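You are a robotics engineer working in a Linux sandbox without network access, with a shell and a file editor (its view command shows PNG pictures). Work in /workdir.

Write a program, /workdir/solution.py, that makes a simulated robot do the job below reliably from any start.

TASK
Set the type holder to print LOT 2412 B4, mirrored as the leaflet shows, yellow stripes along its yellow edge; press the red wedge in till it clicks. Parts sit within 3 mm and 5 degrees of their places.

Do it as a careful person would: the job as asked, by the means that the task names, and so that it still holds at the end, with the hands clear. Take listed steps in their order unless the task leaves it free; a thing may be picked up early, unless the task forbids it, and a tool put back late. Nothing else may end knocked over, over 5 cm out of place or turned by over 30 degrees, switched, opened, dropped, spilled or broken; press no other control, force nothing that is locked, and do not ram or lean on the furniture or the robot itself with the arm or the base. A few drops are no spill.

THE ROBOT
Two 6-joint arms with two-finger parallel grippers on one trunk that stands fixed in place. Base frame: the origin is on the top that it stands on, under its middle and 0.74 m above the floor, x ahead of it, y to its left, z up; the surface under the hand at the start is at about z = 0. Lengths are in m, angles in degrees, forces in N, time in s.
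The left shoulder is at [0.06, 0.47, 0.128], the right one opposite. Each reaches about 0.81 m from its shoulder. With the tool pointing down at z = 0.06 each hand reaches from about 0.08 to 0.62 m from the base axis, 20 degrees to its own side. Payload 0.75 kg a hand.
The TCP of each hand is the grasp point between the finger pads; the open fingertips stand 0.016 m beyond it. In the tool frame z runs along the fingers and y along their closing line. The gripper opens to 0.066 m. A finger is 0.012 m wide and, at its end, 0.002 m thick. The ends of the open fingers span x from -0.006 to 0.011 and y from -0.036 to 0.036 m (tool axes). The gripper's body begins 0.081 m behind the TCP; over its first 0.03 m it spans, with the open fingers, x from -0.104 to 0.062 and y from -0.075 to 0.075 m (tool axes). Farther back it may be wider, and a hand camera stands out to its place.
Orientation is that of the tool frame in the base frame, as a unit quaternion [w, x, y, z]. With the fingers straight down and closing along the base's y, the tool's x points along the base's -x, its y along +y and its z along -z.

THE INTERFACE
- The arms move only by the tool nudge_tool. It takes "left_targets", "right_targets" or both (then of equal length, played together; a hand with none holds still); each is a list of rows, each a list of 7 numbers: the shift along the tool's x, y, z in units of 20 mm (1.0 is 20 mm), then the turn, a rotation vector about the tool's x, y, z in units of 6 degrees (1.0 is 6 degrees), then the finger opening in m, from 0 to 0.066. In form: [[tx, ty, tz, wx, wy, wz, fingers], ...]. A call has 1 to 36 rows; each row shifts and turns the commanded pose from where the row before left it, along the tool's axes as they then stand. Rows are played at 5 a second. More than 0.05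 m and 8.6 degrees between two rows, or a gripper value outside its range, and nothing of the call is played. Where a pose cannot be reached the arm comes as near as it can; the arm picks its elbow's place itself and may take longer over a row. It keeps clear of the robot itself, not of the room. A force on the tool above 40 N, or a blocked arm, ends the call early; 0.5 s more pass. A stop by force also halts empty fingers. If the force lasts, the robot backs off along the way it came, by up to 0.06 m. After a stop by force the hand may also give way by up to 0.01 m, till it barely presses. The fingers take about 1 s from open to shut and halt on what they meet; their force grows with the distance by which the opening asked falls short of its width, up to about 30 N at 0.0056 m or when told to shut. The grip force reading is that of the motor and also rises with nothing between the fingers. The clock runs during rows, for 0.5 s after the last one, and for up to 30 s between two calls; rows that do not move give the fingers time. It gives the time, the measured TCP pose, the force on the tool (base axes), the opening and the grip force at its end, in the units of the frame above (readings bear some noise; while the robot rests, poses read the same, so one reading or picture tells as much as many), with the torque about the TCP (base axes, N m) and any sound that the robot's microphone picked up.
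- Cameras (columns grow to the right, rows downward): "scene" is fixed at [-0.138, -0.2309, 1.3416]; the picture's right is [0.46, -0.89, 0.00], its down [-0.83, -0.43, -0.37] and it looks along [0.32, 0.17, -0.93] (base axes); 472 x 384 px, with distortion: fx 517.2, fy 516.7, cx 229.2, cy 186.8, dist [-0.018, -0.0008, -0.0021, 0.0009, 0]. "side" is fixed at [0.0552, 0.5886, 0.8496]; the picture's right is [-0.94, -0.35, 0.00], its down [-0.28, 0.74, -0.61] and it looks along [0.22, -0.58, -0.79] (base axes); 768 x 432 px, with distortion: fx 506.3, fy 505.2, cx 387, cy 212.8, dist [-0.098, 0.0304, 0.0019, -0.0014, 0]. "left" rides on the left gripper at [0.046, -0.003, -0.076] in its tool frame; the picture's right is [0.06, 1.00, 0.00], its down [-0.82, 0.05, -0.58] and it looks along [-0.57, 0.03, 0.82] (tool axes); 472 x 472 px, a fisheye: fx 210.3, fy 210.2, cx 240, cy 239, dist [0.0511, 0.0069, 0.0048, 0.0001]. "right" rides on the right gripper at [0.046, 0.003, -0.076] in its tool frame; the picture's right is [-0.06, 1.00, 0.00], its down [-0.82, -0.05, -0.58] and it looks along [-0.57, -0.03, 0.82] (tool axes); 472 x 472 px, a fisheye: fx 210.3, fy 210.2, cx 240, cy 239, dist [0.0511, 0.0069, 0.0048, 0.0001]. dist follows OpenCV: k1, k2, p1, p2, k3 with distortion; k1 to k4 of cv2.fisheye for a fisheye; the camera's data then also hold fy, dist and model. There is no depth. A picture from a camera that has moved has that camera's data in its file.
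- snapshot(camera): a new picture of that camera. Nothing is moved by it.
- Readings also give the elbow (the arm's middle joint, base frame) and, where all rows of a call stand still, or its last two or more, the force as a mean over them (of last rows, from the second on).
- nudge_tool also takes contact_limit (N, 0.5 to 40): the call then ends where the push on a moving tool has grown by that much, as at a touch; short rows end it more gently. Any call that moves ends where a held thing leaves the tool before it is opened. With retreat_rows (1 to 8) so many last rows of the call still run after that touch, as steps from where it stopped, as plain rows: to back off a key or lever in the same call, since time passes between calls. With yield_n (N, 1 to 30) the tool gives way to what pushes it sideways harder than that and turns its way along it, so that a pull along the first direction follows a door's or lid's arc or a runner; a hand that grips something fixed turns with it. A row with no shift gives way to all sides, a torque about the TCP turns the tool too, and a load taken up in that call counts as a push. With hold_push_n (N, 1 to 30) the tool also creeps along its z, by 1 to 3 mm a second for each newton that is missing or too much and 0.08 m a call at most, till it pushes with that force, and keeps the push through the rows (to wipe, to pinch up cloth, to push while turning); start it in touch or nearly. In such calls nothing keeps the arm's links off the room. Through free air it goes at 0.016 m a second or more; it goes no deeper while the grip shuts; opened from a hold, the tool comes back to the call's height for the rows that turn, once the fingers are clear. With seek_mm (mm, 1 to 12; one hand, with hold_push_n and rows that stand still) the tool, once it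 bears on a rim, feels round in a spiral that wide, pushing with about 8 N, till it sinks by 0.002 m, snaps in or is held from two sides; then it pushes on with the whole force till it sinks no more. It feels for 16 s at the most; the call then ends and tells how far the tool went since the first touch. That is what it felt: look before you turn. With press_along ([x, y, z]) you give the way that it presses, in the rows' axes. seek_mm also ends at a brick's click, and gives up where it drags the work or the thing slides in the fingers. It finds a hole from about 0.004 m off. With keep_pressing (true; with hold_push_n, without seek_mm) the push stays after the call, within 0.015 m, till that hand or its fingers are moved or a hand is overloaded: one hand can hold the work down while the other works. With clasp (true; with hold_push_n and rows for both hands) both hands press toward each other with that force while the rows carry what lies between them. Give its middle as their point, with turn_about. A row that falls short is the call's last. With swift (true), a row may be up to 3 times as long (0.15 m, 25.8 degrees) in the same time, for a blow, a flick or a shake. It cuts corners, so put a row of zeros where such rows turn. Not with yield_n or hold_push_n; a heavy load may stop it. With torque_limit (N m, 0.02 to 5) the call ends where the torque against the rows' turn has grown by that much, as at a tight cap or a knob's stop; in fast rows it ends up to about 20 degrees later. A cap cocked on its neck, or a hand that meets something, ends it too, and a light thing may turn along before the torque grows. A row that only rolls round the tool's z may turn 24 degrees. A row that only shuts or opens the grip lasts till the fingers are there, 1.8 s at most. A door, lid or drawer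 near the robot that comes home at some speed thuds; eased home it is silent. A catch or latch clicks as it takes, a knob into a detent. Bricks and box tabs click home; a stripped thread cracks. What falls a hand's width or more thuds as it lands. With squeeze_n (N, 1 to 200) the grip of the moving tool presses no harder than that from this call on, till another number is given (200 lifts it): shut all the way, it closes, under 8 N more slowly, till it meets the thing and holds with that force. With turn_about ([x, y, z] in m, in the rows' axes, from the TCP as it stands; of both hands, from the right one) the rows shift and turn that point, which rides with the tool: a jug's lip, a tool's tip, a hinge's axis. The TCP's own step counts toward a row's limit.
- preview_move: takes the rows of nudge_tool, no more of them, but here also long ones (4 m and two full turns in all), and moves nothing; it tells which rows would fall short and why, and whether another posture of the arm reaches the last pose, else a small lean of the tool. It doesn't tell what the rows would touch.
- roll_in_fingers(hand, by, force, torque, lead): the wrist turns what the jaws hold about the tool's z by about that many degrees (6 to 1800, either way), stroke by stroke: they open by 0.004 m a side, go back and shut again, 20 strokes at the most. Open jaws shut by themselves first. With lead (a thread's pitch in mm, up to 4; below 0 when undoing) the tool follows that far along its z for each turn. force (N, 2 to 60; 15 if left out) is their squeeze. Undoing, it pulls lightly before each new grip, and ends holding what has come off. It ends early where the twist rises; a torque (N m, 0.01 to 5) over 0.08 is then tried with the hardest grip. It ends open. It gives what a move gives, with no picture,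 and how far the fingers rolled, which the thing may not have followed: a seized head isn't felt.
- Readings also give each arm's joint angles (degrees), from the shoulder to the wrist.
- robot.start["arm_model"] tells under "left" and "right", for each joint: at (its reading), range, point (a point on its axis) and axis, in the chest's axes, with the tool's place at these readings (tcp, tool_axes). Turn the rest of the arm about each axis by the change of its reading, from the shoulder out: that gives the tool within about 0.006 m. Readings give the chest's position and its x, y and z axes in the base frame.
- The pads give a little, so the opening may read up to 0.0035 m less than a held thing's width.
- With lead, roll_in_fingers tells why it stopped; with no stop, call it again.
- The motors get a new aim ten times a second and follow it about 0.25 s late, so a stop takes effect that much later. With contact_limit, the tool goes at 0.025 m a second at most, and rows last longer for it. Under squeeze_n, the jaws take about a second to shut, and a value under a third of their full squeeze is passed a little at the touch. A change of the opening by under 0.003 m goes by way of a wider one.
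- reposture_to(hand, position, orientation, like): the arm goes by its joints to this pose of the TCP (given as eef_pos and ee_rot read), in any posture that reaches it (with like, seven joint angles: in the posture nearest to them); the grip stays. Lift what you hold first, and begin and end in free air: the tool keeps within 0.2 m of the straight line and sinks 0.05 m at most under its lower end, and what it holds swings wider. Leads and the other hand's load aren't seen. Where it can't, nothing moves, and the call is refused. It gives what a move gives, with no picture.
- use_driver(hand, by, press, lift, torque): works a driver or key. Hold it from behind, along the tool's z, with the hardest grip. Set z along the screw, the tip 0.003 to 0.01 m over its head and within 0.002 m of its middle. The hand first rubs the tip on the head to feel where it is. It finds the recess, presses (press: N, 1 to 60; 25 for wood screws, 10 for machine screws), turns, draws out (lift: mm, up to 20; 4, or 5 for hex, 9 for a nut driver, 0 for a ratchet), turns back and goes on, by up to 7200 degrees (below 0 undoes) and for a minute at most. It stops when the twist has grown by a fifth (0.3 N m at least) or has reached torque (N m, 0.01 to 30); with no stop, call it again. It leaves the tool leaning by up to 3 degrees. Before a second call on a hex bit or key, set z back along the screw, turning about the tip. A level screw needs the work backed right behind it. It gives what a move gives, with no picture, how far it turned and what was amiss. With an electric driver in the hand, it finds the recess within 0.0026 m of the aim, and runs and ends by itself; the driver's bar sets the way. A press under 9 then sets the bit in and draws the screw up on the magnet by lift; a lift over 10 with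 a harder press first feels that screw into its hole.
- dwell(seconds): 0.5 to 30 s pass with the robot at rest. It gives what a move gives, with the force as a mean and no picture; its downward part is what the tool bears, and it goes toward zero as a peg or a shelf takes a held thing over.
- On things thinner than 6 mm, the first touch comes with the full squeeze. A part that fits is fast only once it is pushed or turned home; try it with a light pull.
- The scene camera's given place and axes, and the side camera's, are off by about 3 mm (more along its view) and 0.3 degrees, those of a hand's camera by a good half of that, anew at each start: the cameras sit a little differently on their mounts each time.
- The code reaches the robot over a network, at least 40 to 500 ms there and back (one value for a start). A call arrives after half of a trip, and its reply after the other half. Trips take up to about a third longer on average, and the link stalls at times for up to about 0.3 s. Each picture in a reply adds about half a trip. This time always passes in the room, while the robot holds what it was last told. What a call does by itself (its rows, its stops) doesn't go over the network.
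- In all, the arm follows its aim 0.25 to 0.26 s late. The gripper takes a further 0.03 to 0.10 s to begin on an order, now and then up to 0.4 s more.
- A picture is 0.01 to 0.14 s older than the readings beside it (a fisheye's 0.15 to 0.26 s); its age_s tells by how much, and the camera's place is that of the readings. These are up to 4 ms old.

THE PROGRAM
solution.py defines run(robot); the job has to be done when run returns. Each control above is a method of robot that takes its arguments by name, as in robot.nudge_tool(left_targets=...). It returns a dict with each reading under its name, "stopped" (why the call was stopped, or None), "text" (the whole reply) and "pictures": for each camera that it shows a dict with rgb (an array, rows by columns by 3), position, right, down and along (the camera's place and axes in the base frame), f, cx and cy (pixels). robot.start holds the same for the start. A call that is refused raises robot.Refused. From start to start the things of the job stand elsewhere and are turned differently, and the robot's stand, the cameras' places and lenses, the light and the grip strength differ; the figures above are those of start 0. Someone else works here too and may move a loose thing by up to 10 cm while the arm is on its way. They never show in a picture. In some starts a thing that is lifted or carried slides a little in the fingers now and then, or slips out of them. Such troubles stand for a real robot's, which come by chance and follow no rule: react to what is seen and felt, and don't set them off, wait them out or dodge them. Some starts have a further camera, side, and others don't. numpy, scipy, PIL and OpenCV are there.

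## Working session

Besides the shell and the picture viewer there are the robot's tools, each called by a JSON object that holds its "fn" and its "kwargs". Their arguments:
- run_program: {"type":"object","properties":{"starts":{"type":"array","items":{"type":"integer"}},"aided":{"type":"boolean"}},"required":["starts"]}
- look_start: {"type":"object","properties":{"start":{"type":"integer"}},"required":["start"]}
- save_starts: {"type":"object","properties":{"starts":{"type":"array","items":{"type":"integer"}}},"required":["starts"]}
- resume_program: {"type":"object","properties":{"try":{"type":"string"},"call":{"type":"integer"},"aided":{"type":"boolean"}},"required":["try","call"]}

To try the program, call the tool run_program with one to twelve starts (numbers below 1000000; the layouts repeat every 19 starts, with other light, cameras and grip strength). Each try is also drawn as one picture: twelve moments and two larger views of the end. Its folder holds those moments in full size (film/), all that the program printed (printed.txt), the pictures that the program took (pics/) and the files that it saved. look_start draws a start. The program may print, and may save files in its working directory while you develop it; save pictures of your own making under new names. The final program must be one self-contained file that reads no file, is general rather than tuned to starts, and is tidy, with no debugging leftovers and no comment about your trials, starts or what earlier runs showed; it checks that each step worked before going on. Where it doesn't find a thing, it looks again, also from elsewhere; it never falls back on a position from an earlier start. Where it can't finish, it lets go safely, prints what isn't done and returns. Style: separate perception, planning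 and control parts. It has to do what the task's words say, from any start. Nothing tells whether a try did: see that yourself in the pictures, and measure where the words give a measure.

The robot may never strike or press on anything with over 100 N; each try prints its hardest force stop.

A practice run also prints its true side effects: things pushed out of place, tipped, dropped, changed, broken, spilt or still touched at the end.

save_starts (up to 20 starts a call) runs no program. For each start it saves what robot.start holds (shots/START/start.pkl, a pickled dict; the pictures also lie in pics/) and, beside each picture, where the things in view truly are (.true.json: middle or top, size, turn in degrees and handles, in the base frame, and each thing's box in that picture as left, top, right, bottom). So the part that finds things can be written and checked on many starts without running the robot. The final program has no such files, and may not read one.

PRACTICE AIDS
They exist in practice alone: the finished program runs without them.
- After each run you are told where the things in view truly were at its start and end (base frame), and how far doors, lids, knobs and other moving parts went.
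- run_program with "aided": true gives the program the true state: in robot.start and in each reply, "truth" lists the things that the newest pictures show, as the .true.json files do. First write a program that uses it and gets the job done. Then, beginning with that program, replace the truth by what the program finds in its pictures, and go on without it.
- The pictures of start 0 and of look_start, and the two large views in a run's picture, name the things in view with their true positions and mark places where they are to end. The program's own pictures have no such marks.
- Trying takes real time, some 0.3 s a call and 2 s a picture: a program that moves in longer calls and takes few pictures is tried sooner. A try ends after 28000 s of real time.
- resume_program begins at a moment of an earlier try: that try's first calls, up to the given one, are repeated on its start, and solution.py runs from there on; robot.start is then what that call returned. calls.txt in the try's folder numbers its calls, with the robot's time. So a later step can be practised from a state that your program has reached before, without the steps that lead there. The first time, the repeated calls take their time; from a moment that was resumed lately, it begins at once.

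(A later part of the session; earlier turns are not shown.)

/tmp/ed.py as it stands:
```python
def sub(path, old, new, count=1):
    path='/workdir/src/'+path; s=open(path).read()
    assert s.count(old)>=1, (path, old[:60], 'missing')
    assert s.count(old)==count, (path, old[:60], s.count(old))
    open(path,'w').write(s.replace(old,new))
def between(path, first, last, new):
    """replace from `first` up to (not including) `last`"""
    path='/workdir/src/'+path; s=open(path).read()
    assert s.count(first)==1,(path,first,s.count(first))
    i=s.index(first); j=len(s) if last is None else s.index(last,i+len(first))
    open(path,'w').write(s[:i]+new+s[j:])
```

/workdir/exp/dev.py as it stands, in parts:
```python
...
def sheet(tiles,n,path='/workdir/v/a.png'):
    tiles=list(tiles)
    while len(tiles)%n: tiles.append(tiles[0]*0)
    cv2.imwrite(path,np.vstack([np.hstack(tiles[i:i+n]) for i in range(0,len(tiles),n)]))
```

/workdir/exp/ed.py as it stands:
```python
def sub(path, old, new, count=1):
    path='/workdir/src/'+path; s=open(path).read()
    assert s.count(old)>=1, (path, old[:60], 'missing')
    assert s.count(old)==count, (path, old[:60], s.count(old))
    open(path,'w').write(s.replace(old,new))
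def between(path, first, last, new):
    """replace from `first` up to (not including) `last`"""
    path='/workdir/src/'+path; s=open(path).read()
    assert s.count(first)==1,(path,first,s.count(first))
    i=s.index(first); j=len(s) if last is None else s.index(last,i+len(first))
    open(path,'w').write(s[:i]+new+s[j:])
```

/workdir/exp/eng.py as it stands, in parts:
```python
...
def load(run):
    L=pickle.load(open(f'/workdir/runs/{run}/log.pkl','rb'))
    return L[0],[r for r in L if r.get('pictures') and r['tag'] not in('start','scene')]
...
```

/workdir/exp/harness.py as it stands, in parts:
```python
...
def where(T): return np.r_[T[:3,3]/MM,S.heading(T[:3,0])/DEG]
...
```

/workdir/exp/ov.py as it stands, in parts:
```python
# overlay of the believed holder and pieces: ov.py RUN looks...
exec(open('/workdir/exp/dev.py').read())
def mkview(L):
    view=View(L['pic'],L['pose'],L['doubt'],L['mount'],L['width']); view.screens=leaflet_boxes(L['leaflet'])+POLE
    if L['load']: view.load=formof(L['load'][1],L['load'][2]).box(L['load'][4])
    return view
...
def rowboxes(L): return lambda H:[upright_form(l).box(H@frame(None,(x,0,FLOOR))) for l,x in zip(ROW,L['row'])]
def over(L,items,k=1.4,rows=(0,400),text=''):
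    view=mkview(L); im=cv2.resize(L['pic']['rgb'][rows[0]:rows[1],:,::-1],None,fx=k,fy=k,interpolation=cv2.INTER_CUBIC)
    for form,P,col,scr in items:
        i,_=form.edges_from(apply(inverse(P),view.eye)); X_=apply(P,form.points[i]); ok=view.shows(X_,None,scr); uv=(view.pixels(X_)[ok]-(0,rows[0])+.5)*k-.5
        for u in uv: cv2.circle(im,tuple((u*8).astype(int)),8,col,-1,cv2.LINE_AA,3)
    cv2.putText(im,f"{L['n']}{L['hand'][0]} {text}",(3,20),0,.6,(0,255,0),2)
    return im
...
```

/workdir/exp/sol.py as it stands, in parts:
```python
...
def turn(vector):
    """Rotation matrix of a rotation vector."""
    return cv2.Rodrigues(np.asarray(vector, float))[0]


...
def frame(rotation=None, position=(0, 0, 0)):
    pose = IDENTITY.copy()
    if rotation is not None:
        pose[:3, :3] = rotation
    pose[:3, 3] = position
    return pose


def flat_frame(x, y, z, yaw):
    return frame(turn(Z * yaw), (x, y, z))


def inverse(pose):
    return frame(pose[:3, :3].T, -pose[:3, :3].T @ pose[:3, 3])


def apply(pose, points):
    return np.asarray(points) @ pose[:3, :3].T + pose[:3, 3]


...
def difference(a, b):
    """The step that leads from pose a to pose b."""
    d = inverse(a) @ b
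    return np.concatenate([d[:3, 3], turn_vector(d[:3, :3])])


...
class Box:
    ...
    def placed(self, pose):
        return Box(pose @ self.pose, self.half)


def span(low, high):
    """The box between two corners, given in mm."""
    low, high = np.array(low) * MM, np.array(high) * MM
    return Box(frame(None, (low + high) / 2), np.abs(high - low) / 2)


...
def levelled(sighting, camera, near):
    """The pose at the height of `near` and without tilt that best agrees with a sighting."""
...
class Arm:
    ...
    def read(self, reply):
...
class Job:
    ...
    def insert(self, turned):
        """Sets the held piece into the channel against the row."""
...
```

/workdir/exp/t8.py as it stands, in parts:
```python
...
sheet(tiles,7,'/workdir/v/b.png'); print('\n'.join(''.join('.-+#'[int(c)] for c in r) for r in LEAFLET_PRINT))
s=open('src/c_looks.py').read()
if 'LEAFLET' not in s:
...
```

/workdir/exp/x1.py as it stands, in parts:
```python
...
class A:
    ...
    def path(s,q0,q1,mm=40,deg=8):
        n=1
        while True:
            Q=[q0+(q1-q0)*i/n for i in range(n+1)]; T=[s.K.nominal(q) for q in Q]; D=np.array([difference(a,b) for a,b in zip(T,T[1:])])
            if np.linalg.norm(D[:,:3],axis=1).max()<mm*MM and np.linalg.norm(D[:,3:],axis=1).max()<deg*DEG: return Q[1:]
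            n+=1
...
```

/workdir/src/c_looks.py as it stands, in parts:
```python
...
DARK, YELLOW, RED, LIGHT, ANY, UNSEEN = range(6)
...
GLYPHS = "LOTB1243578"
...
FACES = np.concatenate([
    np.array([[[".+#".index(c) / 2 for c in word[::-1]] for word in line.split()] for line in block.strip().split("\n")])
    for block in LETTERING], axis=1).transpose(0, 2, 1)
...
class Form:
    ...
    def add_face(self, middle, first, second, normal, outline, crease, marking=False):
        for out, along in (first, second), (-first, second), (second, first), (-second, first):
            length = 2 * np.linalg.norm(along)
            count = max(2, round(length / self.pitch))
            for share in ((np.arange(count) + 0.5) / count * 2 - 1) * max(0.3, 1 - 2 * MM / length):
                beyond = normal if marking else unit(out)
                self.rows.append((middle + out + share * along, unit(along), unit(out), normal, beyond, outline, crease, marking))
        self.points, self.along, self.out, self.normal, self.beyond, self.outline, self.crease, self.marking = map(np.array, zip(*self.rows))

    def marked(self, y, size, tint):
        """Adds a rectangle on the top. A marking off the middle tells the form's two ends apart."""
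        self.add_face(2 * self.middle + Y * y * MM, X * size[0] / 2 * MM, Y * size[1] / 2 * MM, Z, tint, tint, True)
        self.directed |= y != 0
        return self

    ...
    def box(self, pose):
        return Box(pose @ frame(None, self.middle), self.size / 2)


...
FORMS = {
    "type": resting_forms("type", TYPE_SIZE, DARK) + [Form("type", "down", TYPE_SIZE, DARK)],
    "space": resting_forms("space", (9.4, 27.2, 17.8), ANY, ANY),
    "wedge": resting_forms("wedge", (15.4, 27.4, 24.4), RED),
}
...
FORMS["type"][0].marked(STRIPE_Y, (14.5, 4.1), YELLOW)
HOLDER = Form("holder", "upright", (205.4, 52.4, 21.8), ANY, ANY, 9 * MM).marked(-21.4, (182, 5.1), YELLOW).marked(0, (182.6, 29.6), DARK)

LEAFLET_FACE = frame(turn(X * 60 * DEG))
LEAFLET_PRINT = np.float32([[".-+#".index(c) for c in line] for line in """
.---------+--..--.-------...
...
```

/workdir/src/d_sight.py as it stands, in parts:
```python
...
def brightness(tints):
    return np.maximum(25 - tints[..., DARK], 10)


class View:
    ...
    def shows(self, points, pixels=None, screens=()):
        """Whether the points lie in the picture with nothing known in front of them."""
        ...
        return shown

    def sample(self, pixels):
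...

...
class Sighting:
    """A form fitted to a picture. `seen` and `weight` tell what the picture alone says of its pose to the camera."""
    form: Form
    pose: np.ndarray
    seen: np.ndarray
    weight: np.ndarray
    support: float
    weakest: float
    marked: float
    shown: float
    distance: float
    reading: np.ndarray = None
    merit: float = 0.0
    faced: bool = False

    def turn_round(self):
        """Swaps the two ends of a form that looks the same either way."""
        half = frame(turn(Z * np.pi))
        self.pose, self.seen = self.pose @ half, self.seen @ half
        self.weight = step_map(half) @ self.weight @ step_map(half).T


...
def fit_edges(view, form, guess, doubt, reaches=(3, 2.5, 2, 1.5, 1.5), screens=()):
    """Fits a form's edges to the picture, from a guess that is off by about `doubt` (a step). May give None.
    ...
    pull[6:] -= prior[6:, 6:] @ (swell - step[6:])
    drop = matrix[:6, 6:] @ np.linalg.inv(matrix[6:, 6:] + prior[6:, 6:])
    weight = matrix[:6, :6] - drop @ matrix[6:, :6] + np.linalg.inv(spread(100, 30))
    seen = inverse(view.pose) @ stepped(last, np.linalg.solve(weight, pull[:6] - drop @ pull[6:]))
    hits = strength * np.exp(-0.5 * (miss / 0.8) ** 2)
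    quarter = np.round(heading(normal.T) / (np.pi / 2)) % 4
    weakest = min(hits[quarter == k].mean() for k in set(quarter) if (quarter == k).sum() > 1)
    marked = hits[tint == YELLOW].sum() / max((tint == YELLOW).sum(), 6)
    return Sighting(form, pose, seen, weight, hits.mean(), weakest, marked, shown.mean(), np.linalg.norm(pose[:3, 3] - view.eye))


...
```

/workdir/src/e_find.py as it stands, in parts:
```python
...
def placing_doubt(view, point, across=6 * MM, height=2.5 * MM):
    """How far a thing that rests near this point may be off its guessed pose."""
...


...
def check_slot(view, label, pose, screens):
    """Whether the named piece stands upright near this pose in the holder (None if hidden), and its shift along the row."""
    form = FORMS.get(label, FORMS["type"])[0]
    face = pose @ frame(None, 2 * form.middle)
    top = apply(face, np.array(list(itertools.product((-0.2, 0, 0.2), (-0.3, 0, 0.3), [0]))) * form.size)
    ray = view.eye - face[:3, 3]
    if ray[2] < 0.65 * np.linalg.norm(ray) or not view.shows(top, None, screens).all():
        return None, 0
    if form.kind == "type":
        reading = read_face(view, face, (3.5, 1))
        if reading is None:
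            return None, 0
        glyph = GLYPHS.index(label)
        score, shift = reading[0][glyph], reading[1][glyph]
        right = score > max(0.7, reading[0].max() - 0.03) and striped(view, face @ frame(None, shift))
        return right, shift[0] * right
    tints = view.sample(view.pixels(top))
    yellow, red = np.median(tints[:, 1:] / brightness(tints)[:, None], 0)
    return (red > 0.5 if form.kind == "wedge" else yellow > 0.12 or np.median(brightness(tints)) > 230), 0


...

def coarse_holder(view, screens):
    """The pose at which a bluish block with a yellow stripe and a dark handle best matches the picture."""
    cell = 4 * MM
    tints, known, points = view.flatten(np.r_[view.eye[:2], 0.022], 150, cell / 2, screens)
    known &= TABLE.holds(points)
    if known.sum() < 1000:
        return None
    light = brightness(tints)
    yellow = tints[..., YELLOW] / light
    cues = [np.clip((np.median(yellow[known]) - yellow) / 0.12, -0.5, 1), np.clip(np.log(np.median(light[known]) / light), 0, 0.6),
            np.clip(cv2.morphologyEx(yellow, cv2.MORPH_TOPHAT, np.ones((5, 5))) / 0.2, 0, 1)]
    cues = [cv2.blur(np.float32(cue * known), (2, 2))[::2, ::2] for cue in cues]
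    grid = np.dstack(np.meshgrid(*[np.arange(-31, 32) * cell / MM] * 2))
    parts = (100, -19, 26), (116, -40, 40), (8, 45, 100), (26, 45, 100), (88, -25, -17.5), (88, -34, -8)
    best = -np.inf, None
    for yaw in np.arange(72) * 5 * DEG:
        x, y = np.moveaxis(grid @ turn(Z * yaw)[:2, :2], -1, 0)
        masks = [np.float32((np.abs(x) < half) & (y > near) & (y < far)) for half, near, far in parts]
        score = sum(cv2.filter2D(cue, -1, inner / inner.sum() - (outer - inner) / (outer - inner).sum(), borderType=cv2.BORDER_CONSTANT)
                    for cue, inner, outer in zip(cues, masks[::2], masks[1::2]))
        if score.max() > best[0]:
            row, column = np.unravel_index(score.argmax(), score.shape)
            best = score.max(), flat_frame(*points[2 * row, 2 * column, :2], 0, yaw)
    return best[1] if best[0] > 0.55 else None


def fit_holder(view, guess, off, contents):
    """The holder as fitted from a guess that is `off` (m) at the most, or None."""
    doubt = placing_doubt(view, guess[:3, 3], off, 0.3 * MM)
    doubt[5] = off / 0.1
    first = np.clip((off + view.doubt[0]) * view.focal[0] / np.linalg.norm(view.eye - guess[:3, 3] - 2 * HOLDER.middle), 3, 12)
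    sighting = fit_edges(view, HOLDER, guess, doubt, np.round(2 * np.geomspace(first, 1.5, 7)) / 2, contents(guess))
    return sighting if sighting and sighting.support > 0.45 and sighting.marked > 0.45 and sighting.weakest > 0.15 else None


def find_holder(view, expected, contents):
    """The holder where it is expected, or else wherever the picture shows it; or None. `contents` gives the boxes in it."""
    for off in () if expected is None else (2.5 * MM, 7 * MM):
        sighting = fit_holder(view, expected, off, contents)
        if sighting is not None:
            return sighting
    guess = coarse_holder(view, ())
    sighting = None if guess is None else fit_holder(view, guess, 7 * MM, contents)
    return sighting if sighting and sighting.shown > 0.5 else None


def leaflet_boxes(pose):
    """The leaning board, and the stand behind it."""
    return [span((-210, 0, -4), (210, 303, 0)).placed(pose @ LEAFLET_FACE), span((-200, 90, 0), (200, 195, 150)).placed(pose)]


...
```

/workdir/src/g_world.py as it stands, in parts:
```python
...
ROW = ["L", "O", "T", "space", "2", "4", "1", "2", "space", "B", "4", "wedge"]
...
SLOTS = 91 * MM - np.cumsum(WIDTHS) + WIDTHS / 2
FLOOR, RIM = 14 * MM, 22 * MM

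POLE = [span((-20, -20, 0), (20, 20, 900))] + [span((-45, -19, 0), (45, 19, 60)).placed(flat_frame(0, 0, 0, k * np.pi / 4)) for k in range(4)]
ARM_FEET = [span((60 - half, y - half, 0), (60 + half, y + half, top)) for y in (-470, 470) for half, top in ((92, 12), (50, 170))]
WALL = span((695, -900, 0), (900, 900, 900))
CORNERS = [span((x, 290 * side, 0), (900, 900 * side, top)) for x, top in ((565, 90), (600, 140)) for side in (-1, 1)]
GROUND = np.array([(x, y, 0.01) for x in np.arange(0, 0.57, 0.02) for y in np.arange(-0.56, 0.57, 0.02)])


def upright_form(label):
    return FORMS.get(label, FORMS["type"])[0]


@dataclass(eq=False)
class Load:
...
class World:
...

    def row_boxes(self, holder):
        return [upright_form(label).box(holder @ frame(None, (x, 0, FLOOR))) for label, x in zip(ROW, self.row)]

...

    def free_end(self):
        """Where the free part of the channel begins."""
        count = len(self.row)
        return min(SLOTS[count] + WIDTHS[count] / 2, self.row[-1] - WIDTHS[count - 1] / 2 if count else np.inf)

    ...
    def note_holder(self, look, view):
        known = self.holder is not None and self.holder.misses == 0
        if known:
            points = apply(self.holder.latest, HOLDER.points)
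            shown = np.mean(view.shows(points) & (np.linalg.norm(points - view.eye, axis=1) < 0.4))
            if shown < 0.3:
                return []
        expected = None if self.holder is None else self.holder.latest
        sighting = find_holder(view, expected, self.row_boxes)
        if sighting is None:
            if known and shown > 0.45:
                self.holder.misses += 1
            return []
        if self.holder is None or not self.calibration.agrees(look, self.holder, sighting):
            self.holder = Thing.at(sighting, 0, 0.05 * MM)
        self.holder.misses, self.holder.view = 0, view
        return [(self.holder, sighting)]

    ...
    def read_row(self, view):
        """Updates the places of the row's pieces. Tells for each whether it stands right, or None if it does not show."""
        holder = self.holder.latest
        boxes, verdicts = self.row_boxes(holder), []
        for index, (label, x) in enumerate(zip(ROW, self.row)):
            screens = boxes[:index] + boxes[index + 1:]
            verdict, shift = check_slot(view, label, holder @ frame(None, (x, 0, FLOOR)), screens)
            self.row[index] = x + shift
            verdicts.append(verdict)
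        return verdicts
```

View /workdir/v/a.png

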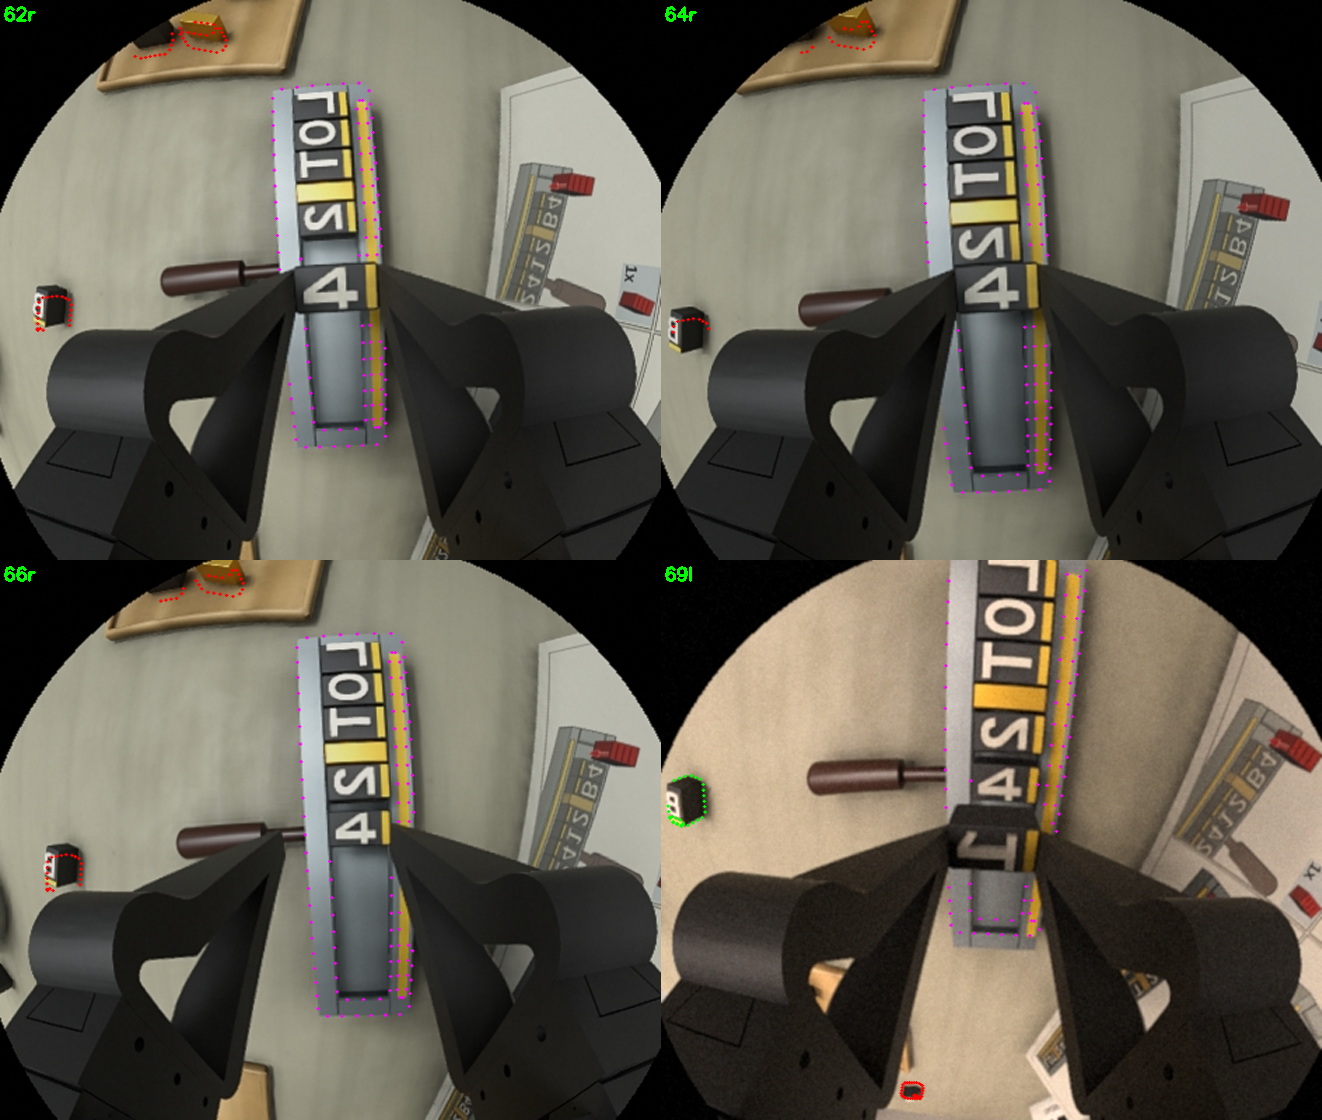

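```bash
cd /workdir && grep -v "glide" runs/011_start1/trace.txt | grep " r \[\|surveyed\|#[123] " | head -20 | cut -c1-900
```

```text
[3 9s] look#1 view l [383 45 142] d=0.8/0.54 4 H[376.8 71.1 0.0 98.3]
[5 14s] look#2 view l [301 86 118] d=0.7/0.32 8,B,space,4 H[379.1 73.0 0.0 97.7]
[7 21s] look#3 view l [376 116 102] d=0.6/0.31 7,8,space H[379.0 72.0 0.0 97.8]
[32 89s] look#15 view r [344 62 139] d=1.2/0.36  H[379.7 85.0 -0.0 98.1]
[34 94s] look#16 view r [380 -36 82] d=0.9/0.28  H[379.1 85.0 -0.0 98.0]
[36 100s] look#17 view r [334 43 89] d=0.8/0.34  H[380.9 88.7 -0.0 98.3]
[38 106s] look#18 search r [329 -425 162] d=3.0/0.59 4
[40 110s] look#19 search r [124 -294 163] d=2.7/0.28 4,wedge
[42 114s] look#20 search r [434 -313 150] d=1.5/0.35 L
[44 118s] look#21 search r [122 -117 156] d=1.6/0.29 5,3,2
[44 118s] surveyed 7(304,283,4) 8(240,246,5) B(171,43,1) space(284,240,4) space(209,150,1) L(382,-175,1) 5(233,-213,4) 4(410,-70,1) 3(234,-132,4) T(409,380,-3) 1(50,236,3) 2(128,-27,2) O(244,491,3) 4(341,-378,-1) wedge(48,-271,2) 2(10,-85,2) missing [] trays [array([271.5, 301.8, 86.5, 210.3, 157.5]), array([263.7, -189.8, 2.3, 161.1, 210.1])] leaflet [469.4 0.0 0.0 -92.3] 0.7406493 [array([-0.8, 0.7, -0.6, 3.4, -0.3, 1.0, -0.2, 0.2, 1.4, -0.6, 0.7, 0.1, 1.6, 1.0, 1.2, -0.2, -0.1, -0.1]), array([-0.1, 0.4, -1.0, 2.0, -0.2, 1.6, -0.9, -0.5, 4.8, 0.1, 1.1, -0.0, -0.0, -0.2, 2.2, 0.0, -0.1, -0.1])]
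[47 134s] look#22 as_pla r [380 -175 52] d=1.0/0.33 L
[51 139s] look#23 as_pla r [378 -171 26] d=1.0/0.32 L
[55 148s] look#24 look_a r [286 -2 84] d=0.9/0.25 3 load seat[4.3 0.2 26.1] p1
[61 158s] look#25 put_do r [285 0 81] d=0.8/0.23 3,L H[382.2 87.2 -0.0 98.7]
[191 371s] look#60 as_pla r [406 -81 50] d=0.6/0.26 4 H[383.5 77.3 -0.1 98.5]
[195 376s] look#61 as_pla r [406 -73 26] d=0.6/0.24 4 H[383.6 76.9 -0.1 98.5]
[199 382s] look#62 look_a r [388 70 85] d=0.5/0.22  H[382.3 85.7 -0.1 98.5] load seat[-3.1 0.1 25.5] p23 inH[-9.2 -3.7 60.0 -0.2] err[0.5 0.3 2.0] tilt 1/1
[201 385s] look#63 look_a r [382 81 85] d=0.5/0.21  H[382.2 86.1 -0.1 98.5] load seat[-3.2 0.2 25.8] p23 inH[2.0 0.7 60.3 -0.1] err[-0.0 -0.6 2.3] tilt 0/1
[205 390s] look#64 look_a r [386 84 63] d=0.5/0.20  H[382.2 86.1 -0.1 98.6] load seat[-3.1 0.1 26.0] p23 inH[5.8 -4.1 37.9 -0.4] err[0.2 0.2 1.9] tilt 2/1
```

```bash
cd /workdir && cat > /tmp/e3.py <<'EOF'
import sys; sys.path.insert(0,'/workdir/exp')
from ed import *
sub('d_sight.py','''    marked: float
''','''    marked: float
    ends: float
''')
sub('d_sight.py','''    return Sighting(form, pose, seen, weight, hits.mean(), weakest, marked, shown''','''    ends = ((hits - 0.3) * np.where(tint == YELLOW, 2, 1))[np.abs(form.out[index, 0]) > 0.5].sum()
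    return Sighting(form, pose, seen, weight, hits.mean(), weakest, marked, ends, shown''')
between('e_find.py','def fit_holder(','def find_holder(','''def fit_holder(view, guess, off, contents):
    """The holder as fitted from a guess that is `off` (m) at the most, or None. Only its ends tell its place lengthwise."""
    doubt = placing_doubt(view, guess[:3, 3], off, 0.3 * MM)
    doubt[5] = off / 0.1
    first = np.clip((off + view.doubt[0]) * view.focal[0] / np.linalg.norm(view.eye - guess[:3, 3] - 2 * HOLDER.middle), 3, 12)
    sighting = fit_edges(view, HOLDER, guess, doubt, np.round(2 * np.geomspace(first, 1.5, 7)) / 2, contents(guess))
    if sighting is None or sighting.support < 0.35:
        return None
    guesses = [guess @ frame(None, difference(guess, sighting.pose)[:3] * (1, 1, 0) + X * shift * MM) @ flat_frame(0, 0, 0, difference(guess, sighting.pose)[5])
               for shift in (-24, -18, -12, -6, 6, 12, 18, 24)]
    for rival in filter(None, (fit_edges(view, HOLDER, pose, doubt, (4, 3, 2, 1.5), contents(pose)) for pose in guesses)):
        sighting = rival if rival.ends > sighting.ends + 0.5 and rival.support > sighting.support - 0.05 else sighting
    return sighting if sighting.support > 0.45 and sighting.marked > 0.45 and sighting.weakest > 0.15 else None


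''')
EOF
python3 /tmp/e3.py; cat > exp/t15.py <<'EOF'
__name__='x'
exec(open('/workdir/exp/ov.py').read())
for run in sys.argv[1:]:
    LL=pickle.load(open(f'/workdir/exp/looks_{run}.pkl','rb')); bad=[]; n=0; t=time.time(); E=[]
    for L in LL:
        if not L['hseen'] or (run=='011_start1' and L['n']>72): continue
        view=mkview(L); res=[]
        for dx,dy in (0,0),(-13,2),(12,-3),(7,0),(-20,0):
            s=find_holder(view,L['holder']@frame(None,(dx*MM,dy*MM,0)),rowboxes(L)); n+=1
            res.append(np.nan if s is None else difference(L['holder'],levelled(s,view.pose,L['holder']@flat_frame(*difference(L['holder'],s.pose)[:2],0,0)))[0]/MM)
            if dx==0: E.append(s.ends if s else -9); e=E[-1]
        if not np.all(np.abs(res)<1.5): bad.append(f"{L['n']}:{np.round(res,0)} e{e:.1f}")
    print(run,n,f'{(time.time()-t)/n:.2f}s','ends',np.percentile(E,[0,5,25,50]),*bad,sep=' | ')
EOF
(python3 exp/t15.py 011_start1 011_start0 & python3 exp/t15.py 011_start3 011_start5; wait)
```

```text
011_start1 | 230 | 0.06s | ends | [-0.74  2.44  4.99  6.28] | 12:[-6. -6. -5. -7. -5.] e3.3 | 14:[-12. -12. -12. -12. -12.] e12.5 | 29:[-1. -0.  1. -1. -2.] e-0.7 | 34:[-0.  0. -0.  3. -1.] e8.0 | 51:[ 0.  0. nan -0. -0.] e6.1 | 58:[ -0.  -0.  -0.  24. -45.] e6.9 | 60:[ 8.  8.  8.  8. -0.] e5.7 | 61:[ 9.  9.  9.  8. -0.] e1.9 | 69:[-13. -14. -13. -13. -13.] e5.5 | 70:[-13. -13. -13. -13. -13.] e3.5 | 71:[-13. -13. -13. -13. -13.] e3.4 | 72:[-14. -14. -14. -13. -14.] e5.5
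011_start0 | 360 | 0.05s | ends | [0.   0.   2.78 4.51] | 14:[ 0. nan -0.  0. nan] e6.9 | 15:[-1. -3. -3.  0. -3.] e6.1 | 17:[-0. -0.  3. -0. -0.] e6.2 | 24:[  0.  -0. -12. -14.   0.] e4.4 | 28:[ -0. -13.  12.   7. -14.] e0.0 | 29:[  0.   0.   0.   0. -19.] e0.5 | 30:[-0. -7.  9.  9. -8.] e0.0 | 31:[ -0. -13.  12.   7. -32.] e0.0 | 33:[  0. -13.  12.   6. -20.] e0.0 | 37:[ -0. -13.  12.   7. -14.] e0.0 | 57:[ 0. 10.  0.  0. -0.] e7.2 | 58:[ 0. nan -0. -0.  0.] e7.9 | 69:[  0. -13.  12.   7. -13.] e0.0 | 70:[  0. -13.  12.   7. -20.] e0.0 | 71:[ -0. -13.  12.   7. -44.] e0.0 | 84:[  0. -33.  -0.   0. -33.] e1.4 | 96:[  0. -38.  -0.   0. -38.] e2.0 | 97:[ -0. -40.  -6.  -5. -40.] e0.0 | 98:[  0. -40.   0.  -5. -40.] e0.0 | 99:[ -0. -39.  -0.   7. -39.] e0.0
011_start3 | 175 | 0.06s | ends | [1.93 2.47 4.45 5.82] | 2:[6. 6. 7. 5. 5.] e4.3 | 23:[0. 2. 0. 0. 0.] e6.2 | 24:[ -0.   0.   0. -11.  -0.] e6.4 | 36:[ -0.   0.  -0.  -5. -20.] e2.5 | 38:[ 0. -0.  5.  3. -0.] e4.5 | 44:[ 6.  6. 12.  6.  6.] e2.4 | 49:[8. 8. 8. 8. 8.] e4.4
011_start5 | 450 | 0.07s | ends | [0.   0.66 2.93 4.87] | 5:[-1. -2. -0.  0. -1.] e8.6 | 19:[ 0. -0.  0. -0. nan] e4.2 | 21:[ 0. nan  0.  0. nan] e8.5 | 34:[  0. -12.   1.  -2. -42.] e0.6 | 36:[  0.   0.   0. -10.   0.] e7.6 | 55:[-0.  0. 12.  0.  0.] e1.5 | 62:[ -0. -11. -11.  -0.  -0.] e2.5 | 102:[ 0. -0. 14. -0. -0.] e1.5 | 114:[  0. -13.  12.   7. -13.] e0.0 | 115:[15. 15. 15. 15. -0.] e2.2 | 116:[-5. -5. -5. -5. -5.] e1.8 | 118:[-17. -11.  -1.  -1. -17.] e2.7 | 120:[  0.   0.  -0. -11.   0.] e6.0 | 134:[ -0. -13. -12.   7. -48.] e0.0 | 139:[  0. -20.  nan -16.   0.] e1.5 | 140:[  0. -10.   0. -11.   0.] e2.1 | 141:[  1. -10.  -0. -10. -17.] e0.8 | 142:[ -0. -35.  -0.  32. -20.] e2.3 | 143:[ -0. -37.   0.  -0. -20.] e2.8 | 145:[  0.  -7.  -9.  -5.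 -10.] e0.0 | 146:[0. 2. 2. 7. 3.] e0.0
```

```bash
cd /workdir && cat > /tmp/e4.py <<'EOF'
import sys; sys.path.insert(0,'/workdir/exp')
from ed import *
sub('d_sight.py','''    ends: float
''','')
sub('d_sight.py','''    ends = ((hits - 0.3) * np.where(tint == YELLOW, 2, 1))[np.abs(form.out[index, 0]) > 0.5].sum()
    return Sighting(form, pose, seen, weight, hits.mean(), weakest, marked, ends, shown''','''    return Sighting(form, pose, seen, weight, hits.mean(), weakest, marked, shown''')
sub('c_looks.py','''
LEAFLET_FACE =''','''FLOOR, RIM = 14 * MM, 22 * MM


def upright_form(label):
    return FORMS.get(label, FORMS["type"])[0]


LEAFLET_FACE =''')
sub('g_world.py','''FLOOR, RIM = 14 * MM, 22 * MM
''','')
sub('g_world.py','''def upright_form(label):
    return FORMS.get(label, FORMS["type"])[0]


''','')
sub('e_find.py','form = FORMS.get(label, FORMS["type"])[0]','form = upright_form(label)')
sub('e_find.py','''def coarse_holder(''','''def row_boxes(pose, row):
    """The boxes of the pieces in a holder; `row` holds their labels and their places along it."""
    return [upright_form(label).box(pose @ frame(None, (x, 0, FLOOR))) for label, x in row]


def coarse_holder(''')
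between('e_find.py','def fit_holder(','def leaflet_boxes(','''def lengthwise(view, pose, row):
    """How far the holder is from a pose along its length, by the ends of its stripe and by the glyphs set in it."""
    steps = np.arange(-180, 181)

    def strip(across, height, screens=()):
        points = apply(pose, np.stack(np.meshgrid(steps, across, [height]), -1)[:, :, 0] * MM)
        pixels = view.pixels(points)
        return view.sample(pixels), view.shows(points, pixels, screens)

    tints, shown = strip([-21.4, 21.4], 22, [span((row[-1][1] / MM - 30, -14, 0), (115, 14, 36)).placed(pose)] if row else [])
    yellow = np.subtract(*(tints[..., YELLOW] / brightness(tints)))
    level = np.percentile(yellow[shown[0]], 80) if shown[0].any() else 0
    score = np.convolve(np.clip(yellow / max(level, 0.15) - 0.45, -0.5, 0.5) * shown[0], np.ones(183), "same")
    tints, shown = strip(11.7 - np.arange(20), 35.5)
    shown = np.convolve(shown.mean(0), np.ones(14) / 14, "valid") > 0.8
    for label, x in row:
        if label in GLYPHS:
            face = cv2.GaussianBlur(np.float32(FACES[..., GLYPHS.index(label)]), (0, 0), 0.8)
            match = cv2.matchTemplate(-tints[..., DARK], face, cv2.TM_CCOEFF_NORMED)[0]
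            score += 15 * np.interp(steps + x / MM, steps[:-13] + 6.5, np.maximum(match - 0.55, 0) * shown, 0, 0)
    return steps[np.argmax(score - np.minimum(np.abs(steps) / 5, 2 + np.abs(steps) / 40))] * MM


def fit_holder(view, guess, off, row):
    """The holder as fitted from a guess that is `off` (m) at the most sideways, or None."""
    doubt = placing_doubt(view, guess[:3, 3], off, 0.3 * MM)
    doubt[5] = off / 0.1
    first = np.clip((off + view.doubt[0]) * view.focal[0] / np.linalg.norm(view.eye - guess[:3, 3] - 2 * HOLDER.middle), 3, 12)
    sighting = fit_edges(view, HOLDER, guess, doubt, np.round(2 * np.geomspace(first, 2, 5)) / 2, row_boxes(guess, row))
    if sighting is None or sighting.support < 0.3:
        return None
    pose = sighting.pose @ frame(None, X * difference(sighting.pose, guess)[0])
    pose, doubt[0] = pose @ frame(None, X * lengthwise(view, pose, row)), 1 * MM
    sighting = fit_edges(view, HOLDER, pose, doubt, (3, 2.5, 2, 1.5, 1.5), row_boxes(pose, row))
    return sighting if sighting and sighting.support > 0.45 and sighting.marked > 0.45 and sighting.weakest > 0.15 else None


def find_holder(view, expected, row):
    """The holder where it is expected, or else wherever the picture shows it; or None."""
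    for off in () if expected is None else (2.5 * MM, 7 * MM):
        sighting = fit_holder(view, expected, off, row)
        if sighting is not None:
            return sighting
    guess = coarse_holder(view, ())
    sighting = None if guess is None else fit_holder(view, guess, 7 * MM, row)
    return sighting if sighting and sighting.shown > 0.5 else None


''')
between('g_world.py','    def row_boxes(self, holder):','    def free_end','''    def contents(self):
        return list(zip(ROW, self.row))

    def holder_boxes(self):
        return [] if self.holder is None else holder_boxes(self.holder.latest) + row_boxes(self.holder.latest, self.contents())

''')
sub('g_world.py','find_holder(view, expected, self.row_boxes)','find_holder(view, expected, self.contents())')
sub('g_world.py','''self.row_boxes(holder), []
        for index, (label, x) in enumerate(zip(ROW, self.row)):''','''row_boxes(holder, self.contents()), []
        for index, (label, x) in enumerate(self.contents()):''')
EOF
python3 /tmp/e4.py; python3 - <<'EOF'
s=open('/workdir/exp/t15.py').read()
s=s.replace("rowboxes(L)); n+=1","list(zip(ROW,L['row']))); n+=1").replace("E.append(s.ends if s else -9)","E.append(s.support if s else -9)").replace("(-20,0)","(-30,0)")
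open('/workdir/exp/t15.py','w').write(s)
EOF
(python3 exp/t15.py 011_start1 011_start0 & python3 exp/t15.py 011_start3 011_start5; wait)
```

```text
011_start3 | 175 | 0.06s | ends | [-9.    0.54  0.61  0.66] | 2:[6. 7. 8. 6. 6.] e0.6 | 18:[ -0. -13.   0.  -0.  -0.] e0.6 | 22:[-0. -0. -0.  2. -0.] e0.7 | 23:[-0. -0.  2.  2. -0.] e0.6 | 24:[-0. -0.  3. -0. -0.] e0.6 | 26:[ 0. nan nan nan nan] e0.6 | 36:[nan nan nan nan  0.] e-9.0 | 38:[-1. -0.  3.  2. -2.] e0.7 | 44:[ 7. 11.  3.  6.  6.] e0.7 | 49:[8. 8. 8. 8. 8.] e0.6
011_start5 | 450 | 0.03s | ends | [0.5  0.53 0.63 0.65] | 1:[-0.  1.  2.  1.  1.] e0.7 | 2:[  0. -11.  -0.   0.   0.] e0.6 | 5:[-1. -7. -1. -1. -1.] e0.7 | 16:[ 0. nan  0.  0.  0.] e0.6 | 21:[ 0. -0.  0.  0. nan] e0.6 | 28:[0. 1. 2. 2. 1.] e0.6 | 34:[  0. -11.  12.   9. -30.] e0.5 | 98:[ 0.  0. nan  0.  0.] e0.7 | 116:[-4. -5. -4. -4. -4.] e0.6 | 127:[-0. -2. -0.  0.  0.] e0.7 | 128:[ 0. -2.  0.  0.  0.] e0.7 | 129:[ 0. nan  0.  0. nan] e0.6
011_start1 | 230 | 0.05s | ends | [0.56 0.59 0.64 0.67] | 4:[ 0. -0.  1.  2.  0.] e0.7 | 9:[ 0. nan nan nan nan] e0.6 | 12:[-5. -6. -6. -5. -6.] e0.6 | 14:[-12. -12. -12. -12. -12.] e0.6 | 17:[ 0. -2.  0.  0. -2.] e0.7 | 29:[50. 50. 50. 50. 50.] e0.6 | 33:[-0. -0.  2. -0. -0.] e0.6 | 60:[8. 8. 8. 8. 8.] e0.7 | 61:[9. 9. 9. 9. 9.] e0.7 | 69:[-13. -13. -13. -13. -13.] e0.8 | 70:[-13. -13. -13. -13. -13.] e0.7 | 71:[-13. -13. -13. -13. -13.] e0.7 | 72:[-14. -14. -14. -14. -14.] e0.7
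011_start0 | 360 | 0.06s | ends | [-9.    0.55  0.64  0.68] | 10:[-0. -1.  1.  2. -1.] e0.6 | 14:[ 0.  0.  1.  1. nan] e0.6 | 15:[ 1. -3. -1.  2. -2.] e0.6 | 23:[  0. -12.  -0.  -0.  -0.] e0.7 | 24:[ -0. -13.   0.   0.  nan] e0.7 | 28:[  0. -13.  12.   7. -23.] e0.7 | 29:[  0. -13.  nan  14.  nan] e0.7 | 30:[-0. nan 12.  7. 17.] e0.7 | 31:[  0. -13.  12.   7.  nan] e0.7 | 32:[13. 12. 13. 13. 13.] e0.6 | 37:[  0. -13.  12.   7.  18.] e0.7 | 58:[ 0.  0.  0.  0. nan] e0.6 | 89:[ 0. -0. nan  0. -0.] e0.5 | 90:[-0. nan -0. -0. -0.] e0.7 | 91:[-1. nan  0. -1. nan] e0.6 | 92:[36. 36.  0. 36. 36.] e0.6 | 93:[nan nan  0. -0. nan] e-9.0
```

```bash
cd /workdir && cat > /tmp/q.py <<'EOF'
__name__='x'
exec(open('/workdir/exp/ov.py').read())
T=[]
for a in sys.argv[1:]:
    run,i=a.split(':'); L=pickle.load(open(f'/workdir/exp/looks_{run}.pkl','rb'))[int(i)-1]
    s=find_holder(mkview(L),L['holder'],list(zip(ROW,L['row'])))
    T.append(over(L,[(HOLDER,L['holder'],(255,0,255),rowboxes(L)(L['holder']))]+([(HOLDER,s.pose,(0,255,0),rowboxes(L)(s.pose))] if s else []),1,(0,472),run[4:]))
sheet(T,3)
EOF
cp /tmp/q.py exp/hv.py; python3 exp/hv.py 011_start0:29 011_start0:32 011_start0:92 011_start1:29 011_start3:36 011_start3:44
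```

```text
(no output)
```

View /workdir/v/a.png

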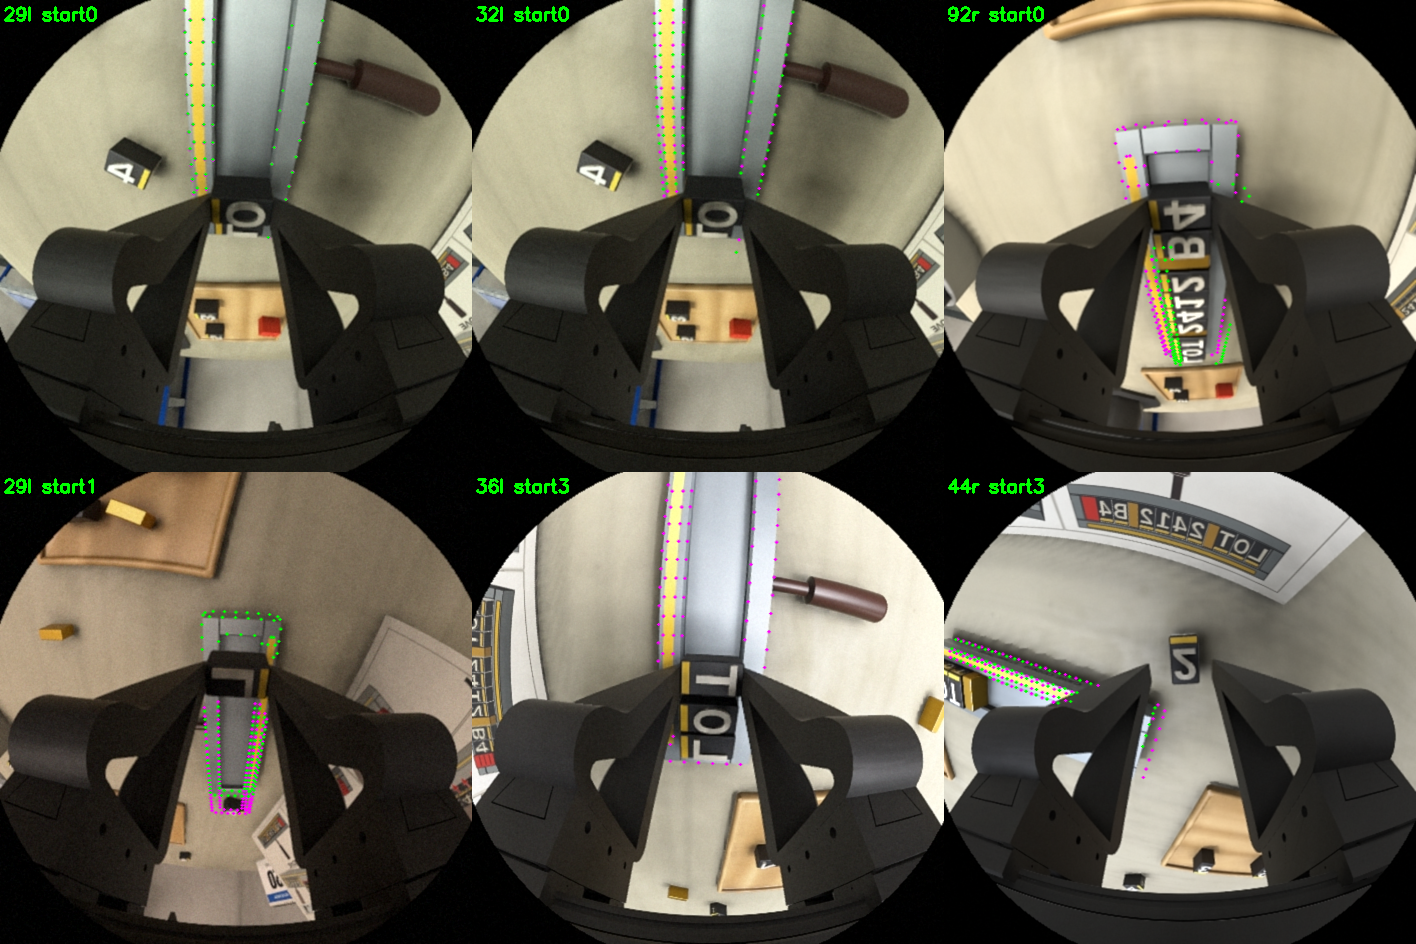

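```bash
cd /workdir && cat > /tmp/q.py <<'EOF'
__name__='x'
exec(open('/workdir/exp/ov.py').read())
# measure the handle: silhouette rays in the holder frame
rows=[]
for run in '011_start0','011_start3','011_start5':
    for L in pickle.load(open(f'/workdir/exp/looks_{run}.pkl','rb')):
        if not L['hseen']: continue
        view=mkview(L); H=L['holder']; eye=apply(inverse(H),view.eye)
        for y in 36,55,65,75,85,93:
            x=np.arange(-25,25.1,.25); P=apply(H,np.c_[x,x*0+y,x*0+11]*MM)
            if not view.shows(P).all() or np.linalg.norm(P[100]-view.eye)>.2: continue
            b=brightness(view.sample(view.pixels(P)[None])[0]); g=np.gradient(np.log(b)); i,j=g[:100].argmin(),100+g[100:].argmax()
            ang=np.arctan2(np.array([x[i],x[j]])*MM-eye[0],eye[2]-.011); mid=ang.mean(); dist=np.hypot(eye[0],eye[2]-.011)
            rows.append((y,np.tan(mid),(eye[0]+np.tan(mid)*(eye[2]-.011))/MM,dist*np.sin((ang[1]-ang[0])/2)/MM))
rows=np.array(rows)
for y in np.unique(rows[:,0]):
    r=rows[rows[:,0]==y]; r=r[np.abs(r[:,2])<4]; print(y,len(r),'radius',np.percentile(r[:,3],[25,50,75]),'fit dz,x0',np.polyfit(r[:,1],r[:,2],1))
EOF
python3 /tmp/q.py
```

```text
36.0 49 radius [3.51 3.62 3.73] fit dz,x0 [-1.75 -0.32]
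55.0 52 radius [7.35 7.48 7.58] fit dz,x0 [-0.4  -0.24]
65.0 52 radius [7.59 7.68 7.82] fit dz,x0 [-1.05 -0.33]
75.0 47 radius [7.82 7.94 8.1 ] fit dz,x0 [-0.77 -0.19]
85.0 48 radius [8.08 8.2  8.35] fit dz,x0 [-0.58 -0.26]
93.0 47 radius [8.32 8.43 8.58] fit dz,x0 [-0.06 -0.12]
```

```bash
cd /workdir && cat > /tmp/e5.py <<'EOF'
import sys; sys.path.insert(0,'/workdir/exp')
from ed import *
sub('c_looks.py','''        self.points, self.along, self.out, self.normal, self.beyond, self.outline, self.crease, self.marking = map(np.array, zip(*self.rows))

''','''        self.tabulate()

    def tabulate(self):
        self.points, self.along, self.out, self.normal, self.beyond, self.outline, self.crease, self.marking = map(np.array, zip(*self.rows))

    def handled(self, height, sections):
        """Adds a dark round handle along y, from the radius at each of some places."""
        for (y, radius), angle, side in itertools.product(sections, np.arange(-8, 9) * 20 * DEG, (-10 * DEG, 10 * DEG)):
            out, own, other = (turn(Y * (angle + more)) @ Z for more in (0, side, -side))
            self.rows.append(((Y * y + Z * height + out * radius) * MM, Y, out, own, other, DARK, UNSEEN, False))
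        self.tabulate()
        return self

''')
sub('c_looks.py','''.marked(0, (182.6, 29.6), DARK)
''','''.marked(0, (182.6, 29.6), DARK)
HOLDER.handled(10.4, [(33, 3.6), (40, 3.6), (56, 7.5), (65, 7.7), (74, 7.9), (83, 8.15), (92, 8.4)])
''')
between('e_find.py','def lengthwise(','def fit_holder(','''def lengthwise(view, pose, row):
    """How far the holder is from a pose along its length, by the ends of its stripe, its handle and the glyphs set in it."""
    steps = np.arange(-180, 181)

    def strip(across, height, screens=()):
        """Tints on lines along the holder, and how much each column counts."""
        points = apply(pose, np.stack(np.meshgrid(steps, across, [height]), -1)[:, :, 0] * MM)
        pixels = view.pixels(points)
        sharpness = np.minimum(np.linalg.norm(np.gradient(pixels[0], axis=0), axis=1), 1)
        return view.sample(pixels), view.shows(points, pixels, screens) * sharpness

    screens = [span((row[-1][1] / MM - 30, -14, 0), (115, 14, 36)).placed(pose)] if row else []
    tints, weight = strip([-21.4], 22, screens)
    yellow = tints[0, :, YELLOW] / brightness(tints[0])
    low, high = np.percentile(yellow[weight[0] > 0], [3, 90]) if weight.any() else (0, 1)
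    score = np.convolve(np.clip((yellow - high) / np.clip(high - low, 0.25, 0.6) + 0.5, -0.5, 0.5) * weight[0], np.ones(183), "same")

    tints, weight = strip([58, 73, 88], 10.4, screens)
    light, weight = np.log(brightness(tints)), weight.T
    inner, left, right = (np.roll(cv2.blur(light.T, (1, 9)), shift, 0) for shift in (0, -14, 14))
    score += 12 * np.mean(np.clip(np.minimum(left, right) - inner, 0, 0.7) * cv2.erode(weight, np.ones((31, 1))), 1)

    tints, weight = strip(11.7 - np.arange(20), 35.5)
    weight = np.convolve(weight.mean(0), np.ones(14) / 14, "valid") ** 2
    for label, x in row:
        if label in GLYPHS:
            face = cv2.GaussianBlur(np.float32(FACES[..., GLYPHS.index(label)]), (0, 0), 0.8)
            match = cv2.matchTemplate(-tints[..., DARK], face, cv2.TM_CCOEFF_NORMED)[0]
            score += 15 * np.interp(steps + x / MM, steps[:-13] + 6.5, np.maximum(match - 0.55, 0) * weight, 0, 0)
    return steps[np.argmax(score - np.minimum(np.abs(steps) / 6, 1.5 + np.abs(steps) / 50))] * MM


''')
EOF
python3 /tmp/e5.py; (python3 exp/t15.py 011_start1 011_start0 & python3 exp/t15.py 011_start3 011_start5; wait)
```

```text
011_start3 | 175 | 0.09s | ends | [-9.    0.54  0.59  0.66] | 2:[6. 6. 6. 6. 6.] e0.6 | 3:[0. 0. 0. 2. 0.] e0.6 | 16:[-3. -5. -2. -2. -2.] e0.6 | 17:[-0. -1. -1. -0. -3.] e0.7 | 18:[nan -9. -7. -2. nan] e-9.0 | 20:[ 0.  0.  0.  0. nan] e0.5 | 26:[  0. -11.  nan   0.  nan] e0.6 | 36:[ 5. nan nan nan nan] e0.6 | 38:[  0. -10.   7.   4.  -2.] e0.7 | 44:[ 7. 10.  3.  6.  6.] e0.7 | 49:[ 8. nan  8.  8. nan] e0.6
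011_start5 | 450 | 0.06s | ends | [-9.    0.5   0.63  0.66] | 5:[-1. -2. -1. -1. -1.] e0.7 | 12:[-3. -6. -4. -6. -4.] e0.6 | 15:[-0. -4. -3. -3. -1.] e0.5 | 16:[nan nan -0. nan nan] e-9.0 | 21:[nan nan nan nan nan] e-9.0 | 26:[ 0.  0. -0. -0. -2.] e0.6 | 27:[-0. nan nan nan -0.] e0.6 | 28:[nan nan nan nan nan] e-9.0 | 29:[-0. -2. -0. -0. -0.] e0.6 | 110:[-0. -5. -0. -0. -0.] e0.6 | 116:[-5. nan -4. -5. -4.] e0.6 | 117:[3. 2. 3. 3. 2.] e0.6 | 127:[-0. -2. -0.  0. -0.] e0.7 | 128:[ 0. -2.  0.  0.  0.] e0.7 | 129:[ 0. nan  0.  0. -0.] e0.6
011_start1 | 230 | 0.04s | ends | [0.55 0.58 0.62 0.65] | 3:[0. 2. 0. 2. 0.] e0.6 | 4:[0. 1. 2. 2. 1.] e0.7 | 12:[-5. -7. -5. -5. -6.] e0.6 | 14:[-12. -12. -12. -12. -12.] e0.6 | 15:[ 0. -0. -2. -0. -0.] e0.6 | 16:[-3. -3. -2. -0. -2.] e0.6 | 17:[-4. -4. -4. -4. -4.] e0.6 | 25:[ 0. nan  0.  0. nan] e0.6 | 29:[50. 50. 50. 50. 50.] e0.6 | 61:[9. 9. 9. 9. 9.] e0.7 | 69:[-13. -13. -13. -13. -13.] e0.8 | 70:[-13. -14. -14. -13. -13.] e0.7 | 71:[-14. -14. -14. -13. -13.] e0.7 | 72:[-14. -14. -14. -14. -14.] e0.7
011_start0 | 360 | 0.13s | ends | [-9.   -9.    0.59  0.68] | 8:[nan nan nan nan nan] e-9.0 | 10:[ -7. -10.  -7.  -7.  -7.] e0.5 | 14:[nan nan  1. nan nan] e-9.0 | 15:[ 1. -3.  4.  2. -0.] e0.6 | 17:[2. 5. 5. 3. 5.] e0.6 | 24:[-0. nan -0.  0. nan] e0.7 | 28:[-1.  3. nan  3.  3.] e0.7 | 29:[nan nan nan nan nan] e-9.0 | 30:[nan nan nan nan nan] e-9.0 | 31:[0. 0. 4. 4. 0.] e0.7 | 32:[ 1. nan nan nan nan] e0.7 | 33:[ 0. nan  0.  0.  0.] e0.7 | 55:[nan nan nan nan nan] e-9.0 | 56:[nan nan nan nan nan] e-9.0 | 57:[nan nan -0.  0. -0.] e-9.0 | 58:[nan nan -4. -5. nan] e-9.0 | 61:[0. 3. 0. 0. 0.] e0.7 | 89:[ 0. -0. nan  0. -0.] e0.5 | 91:[-1. nan  0. -1. -1.] e0.6 | 92:[nan nan  0. nan nan] e-9.0 | 99:[-0. nan -0. -0. -0.] e0.8
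```

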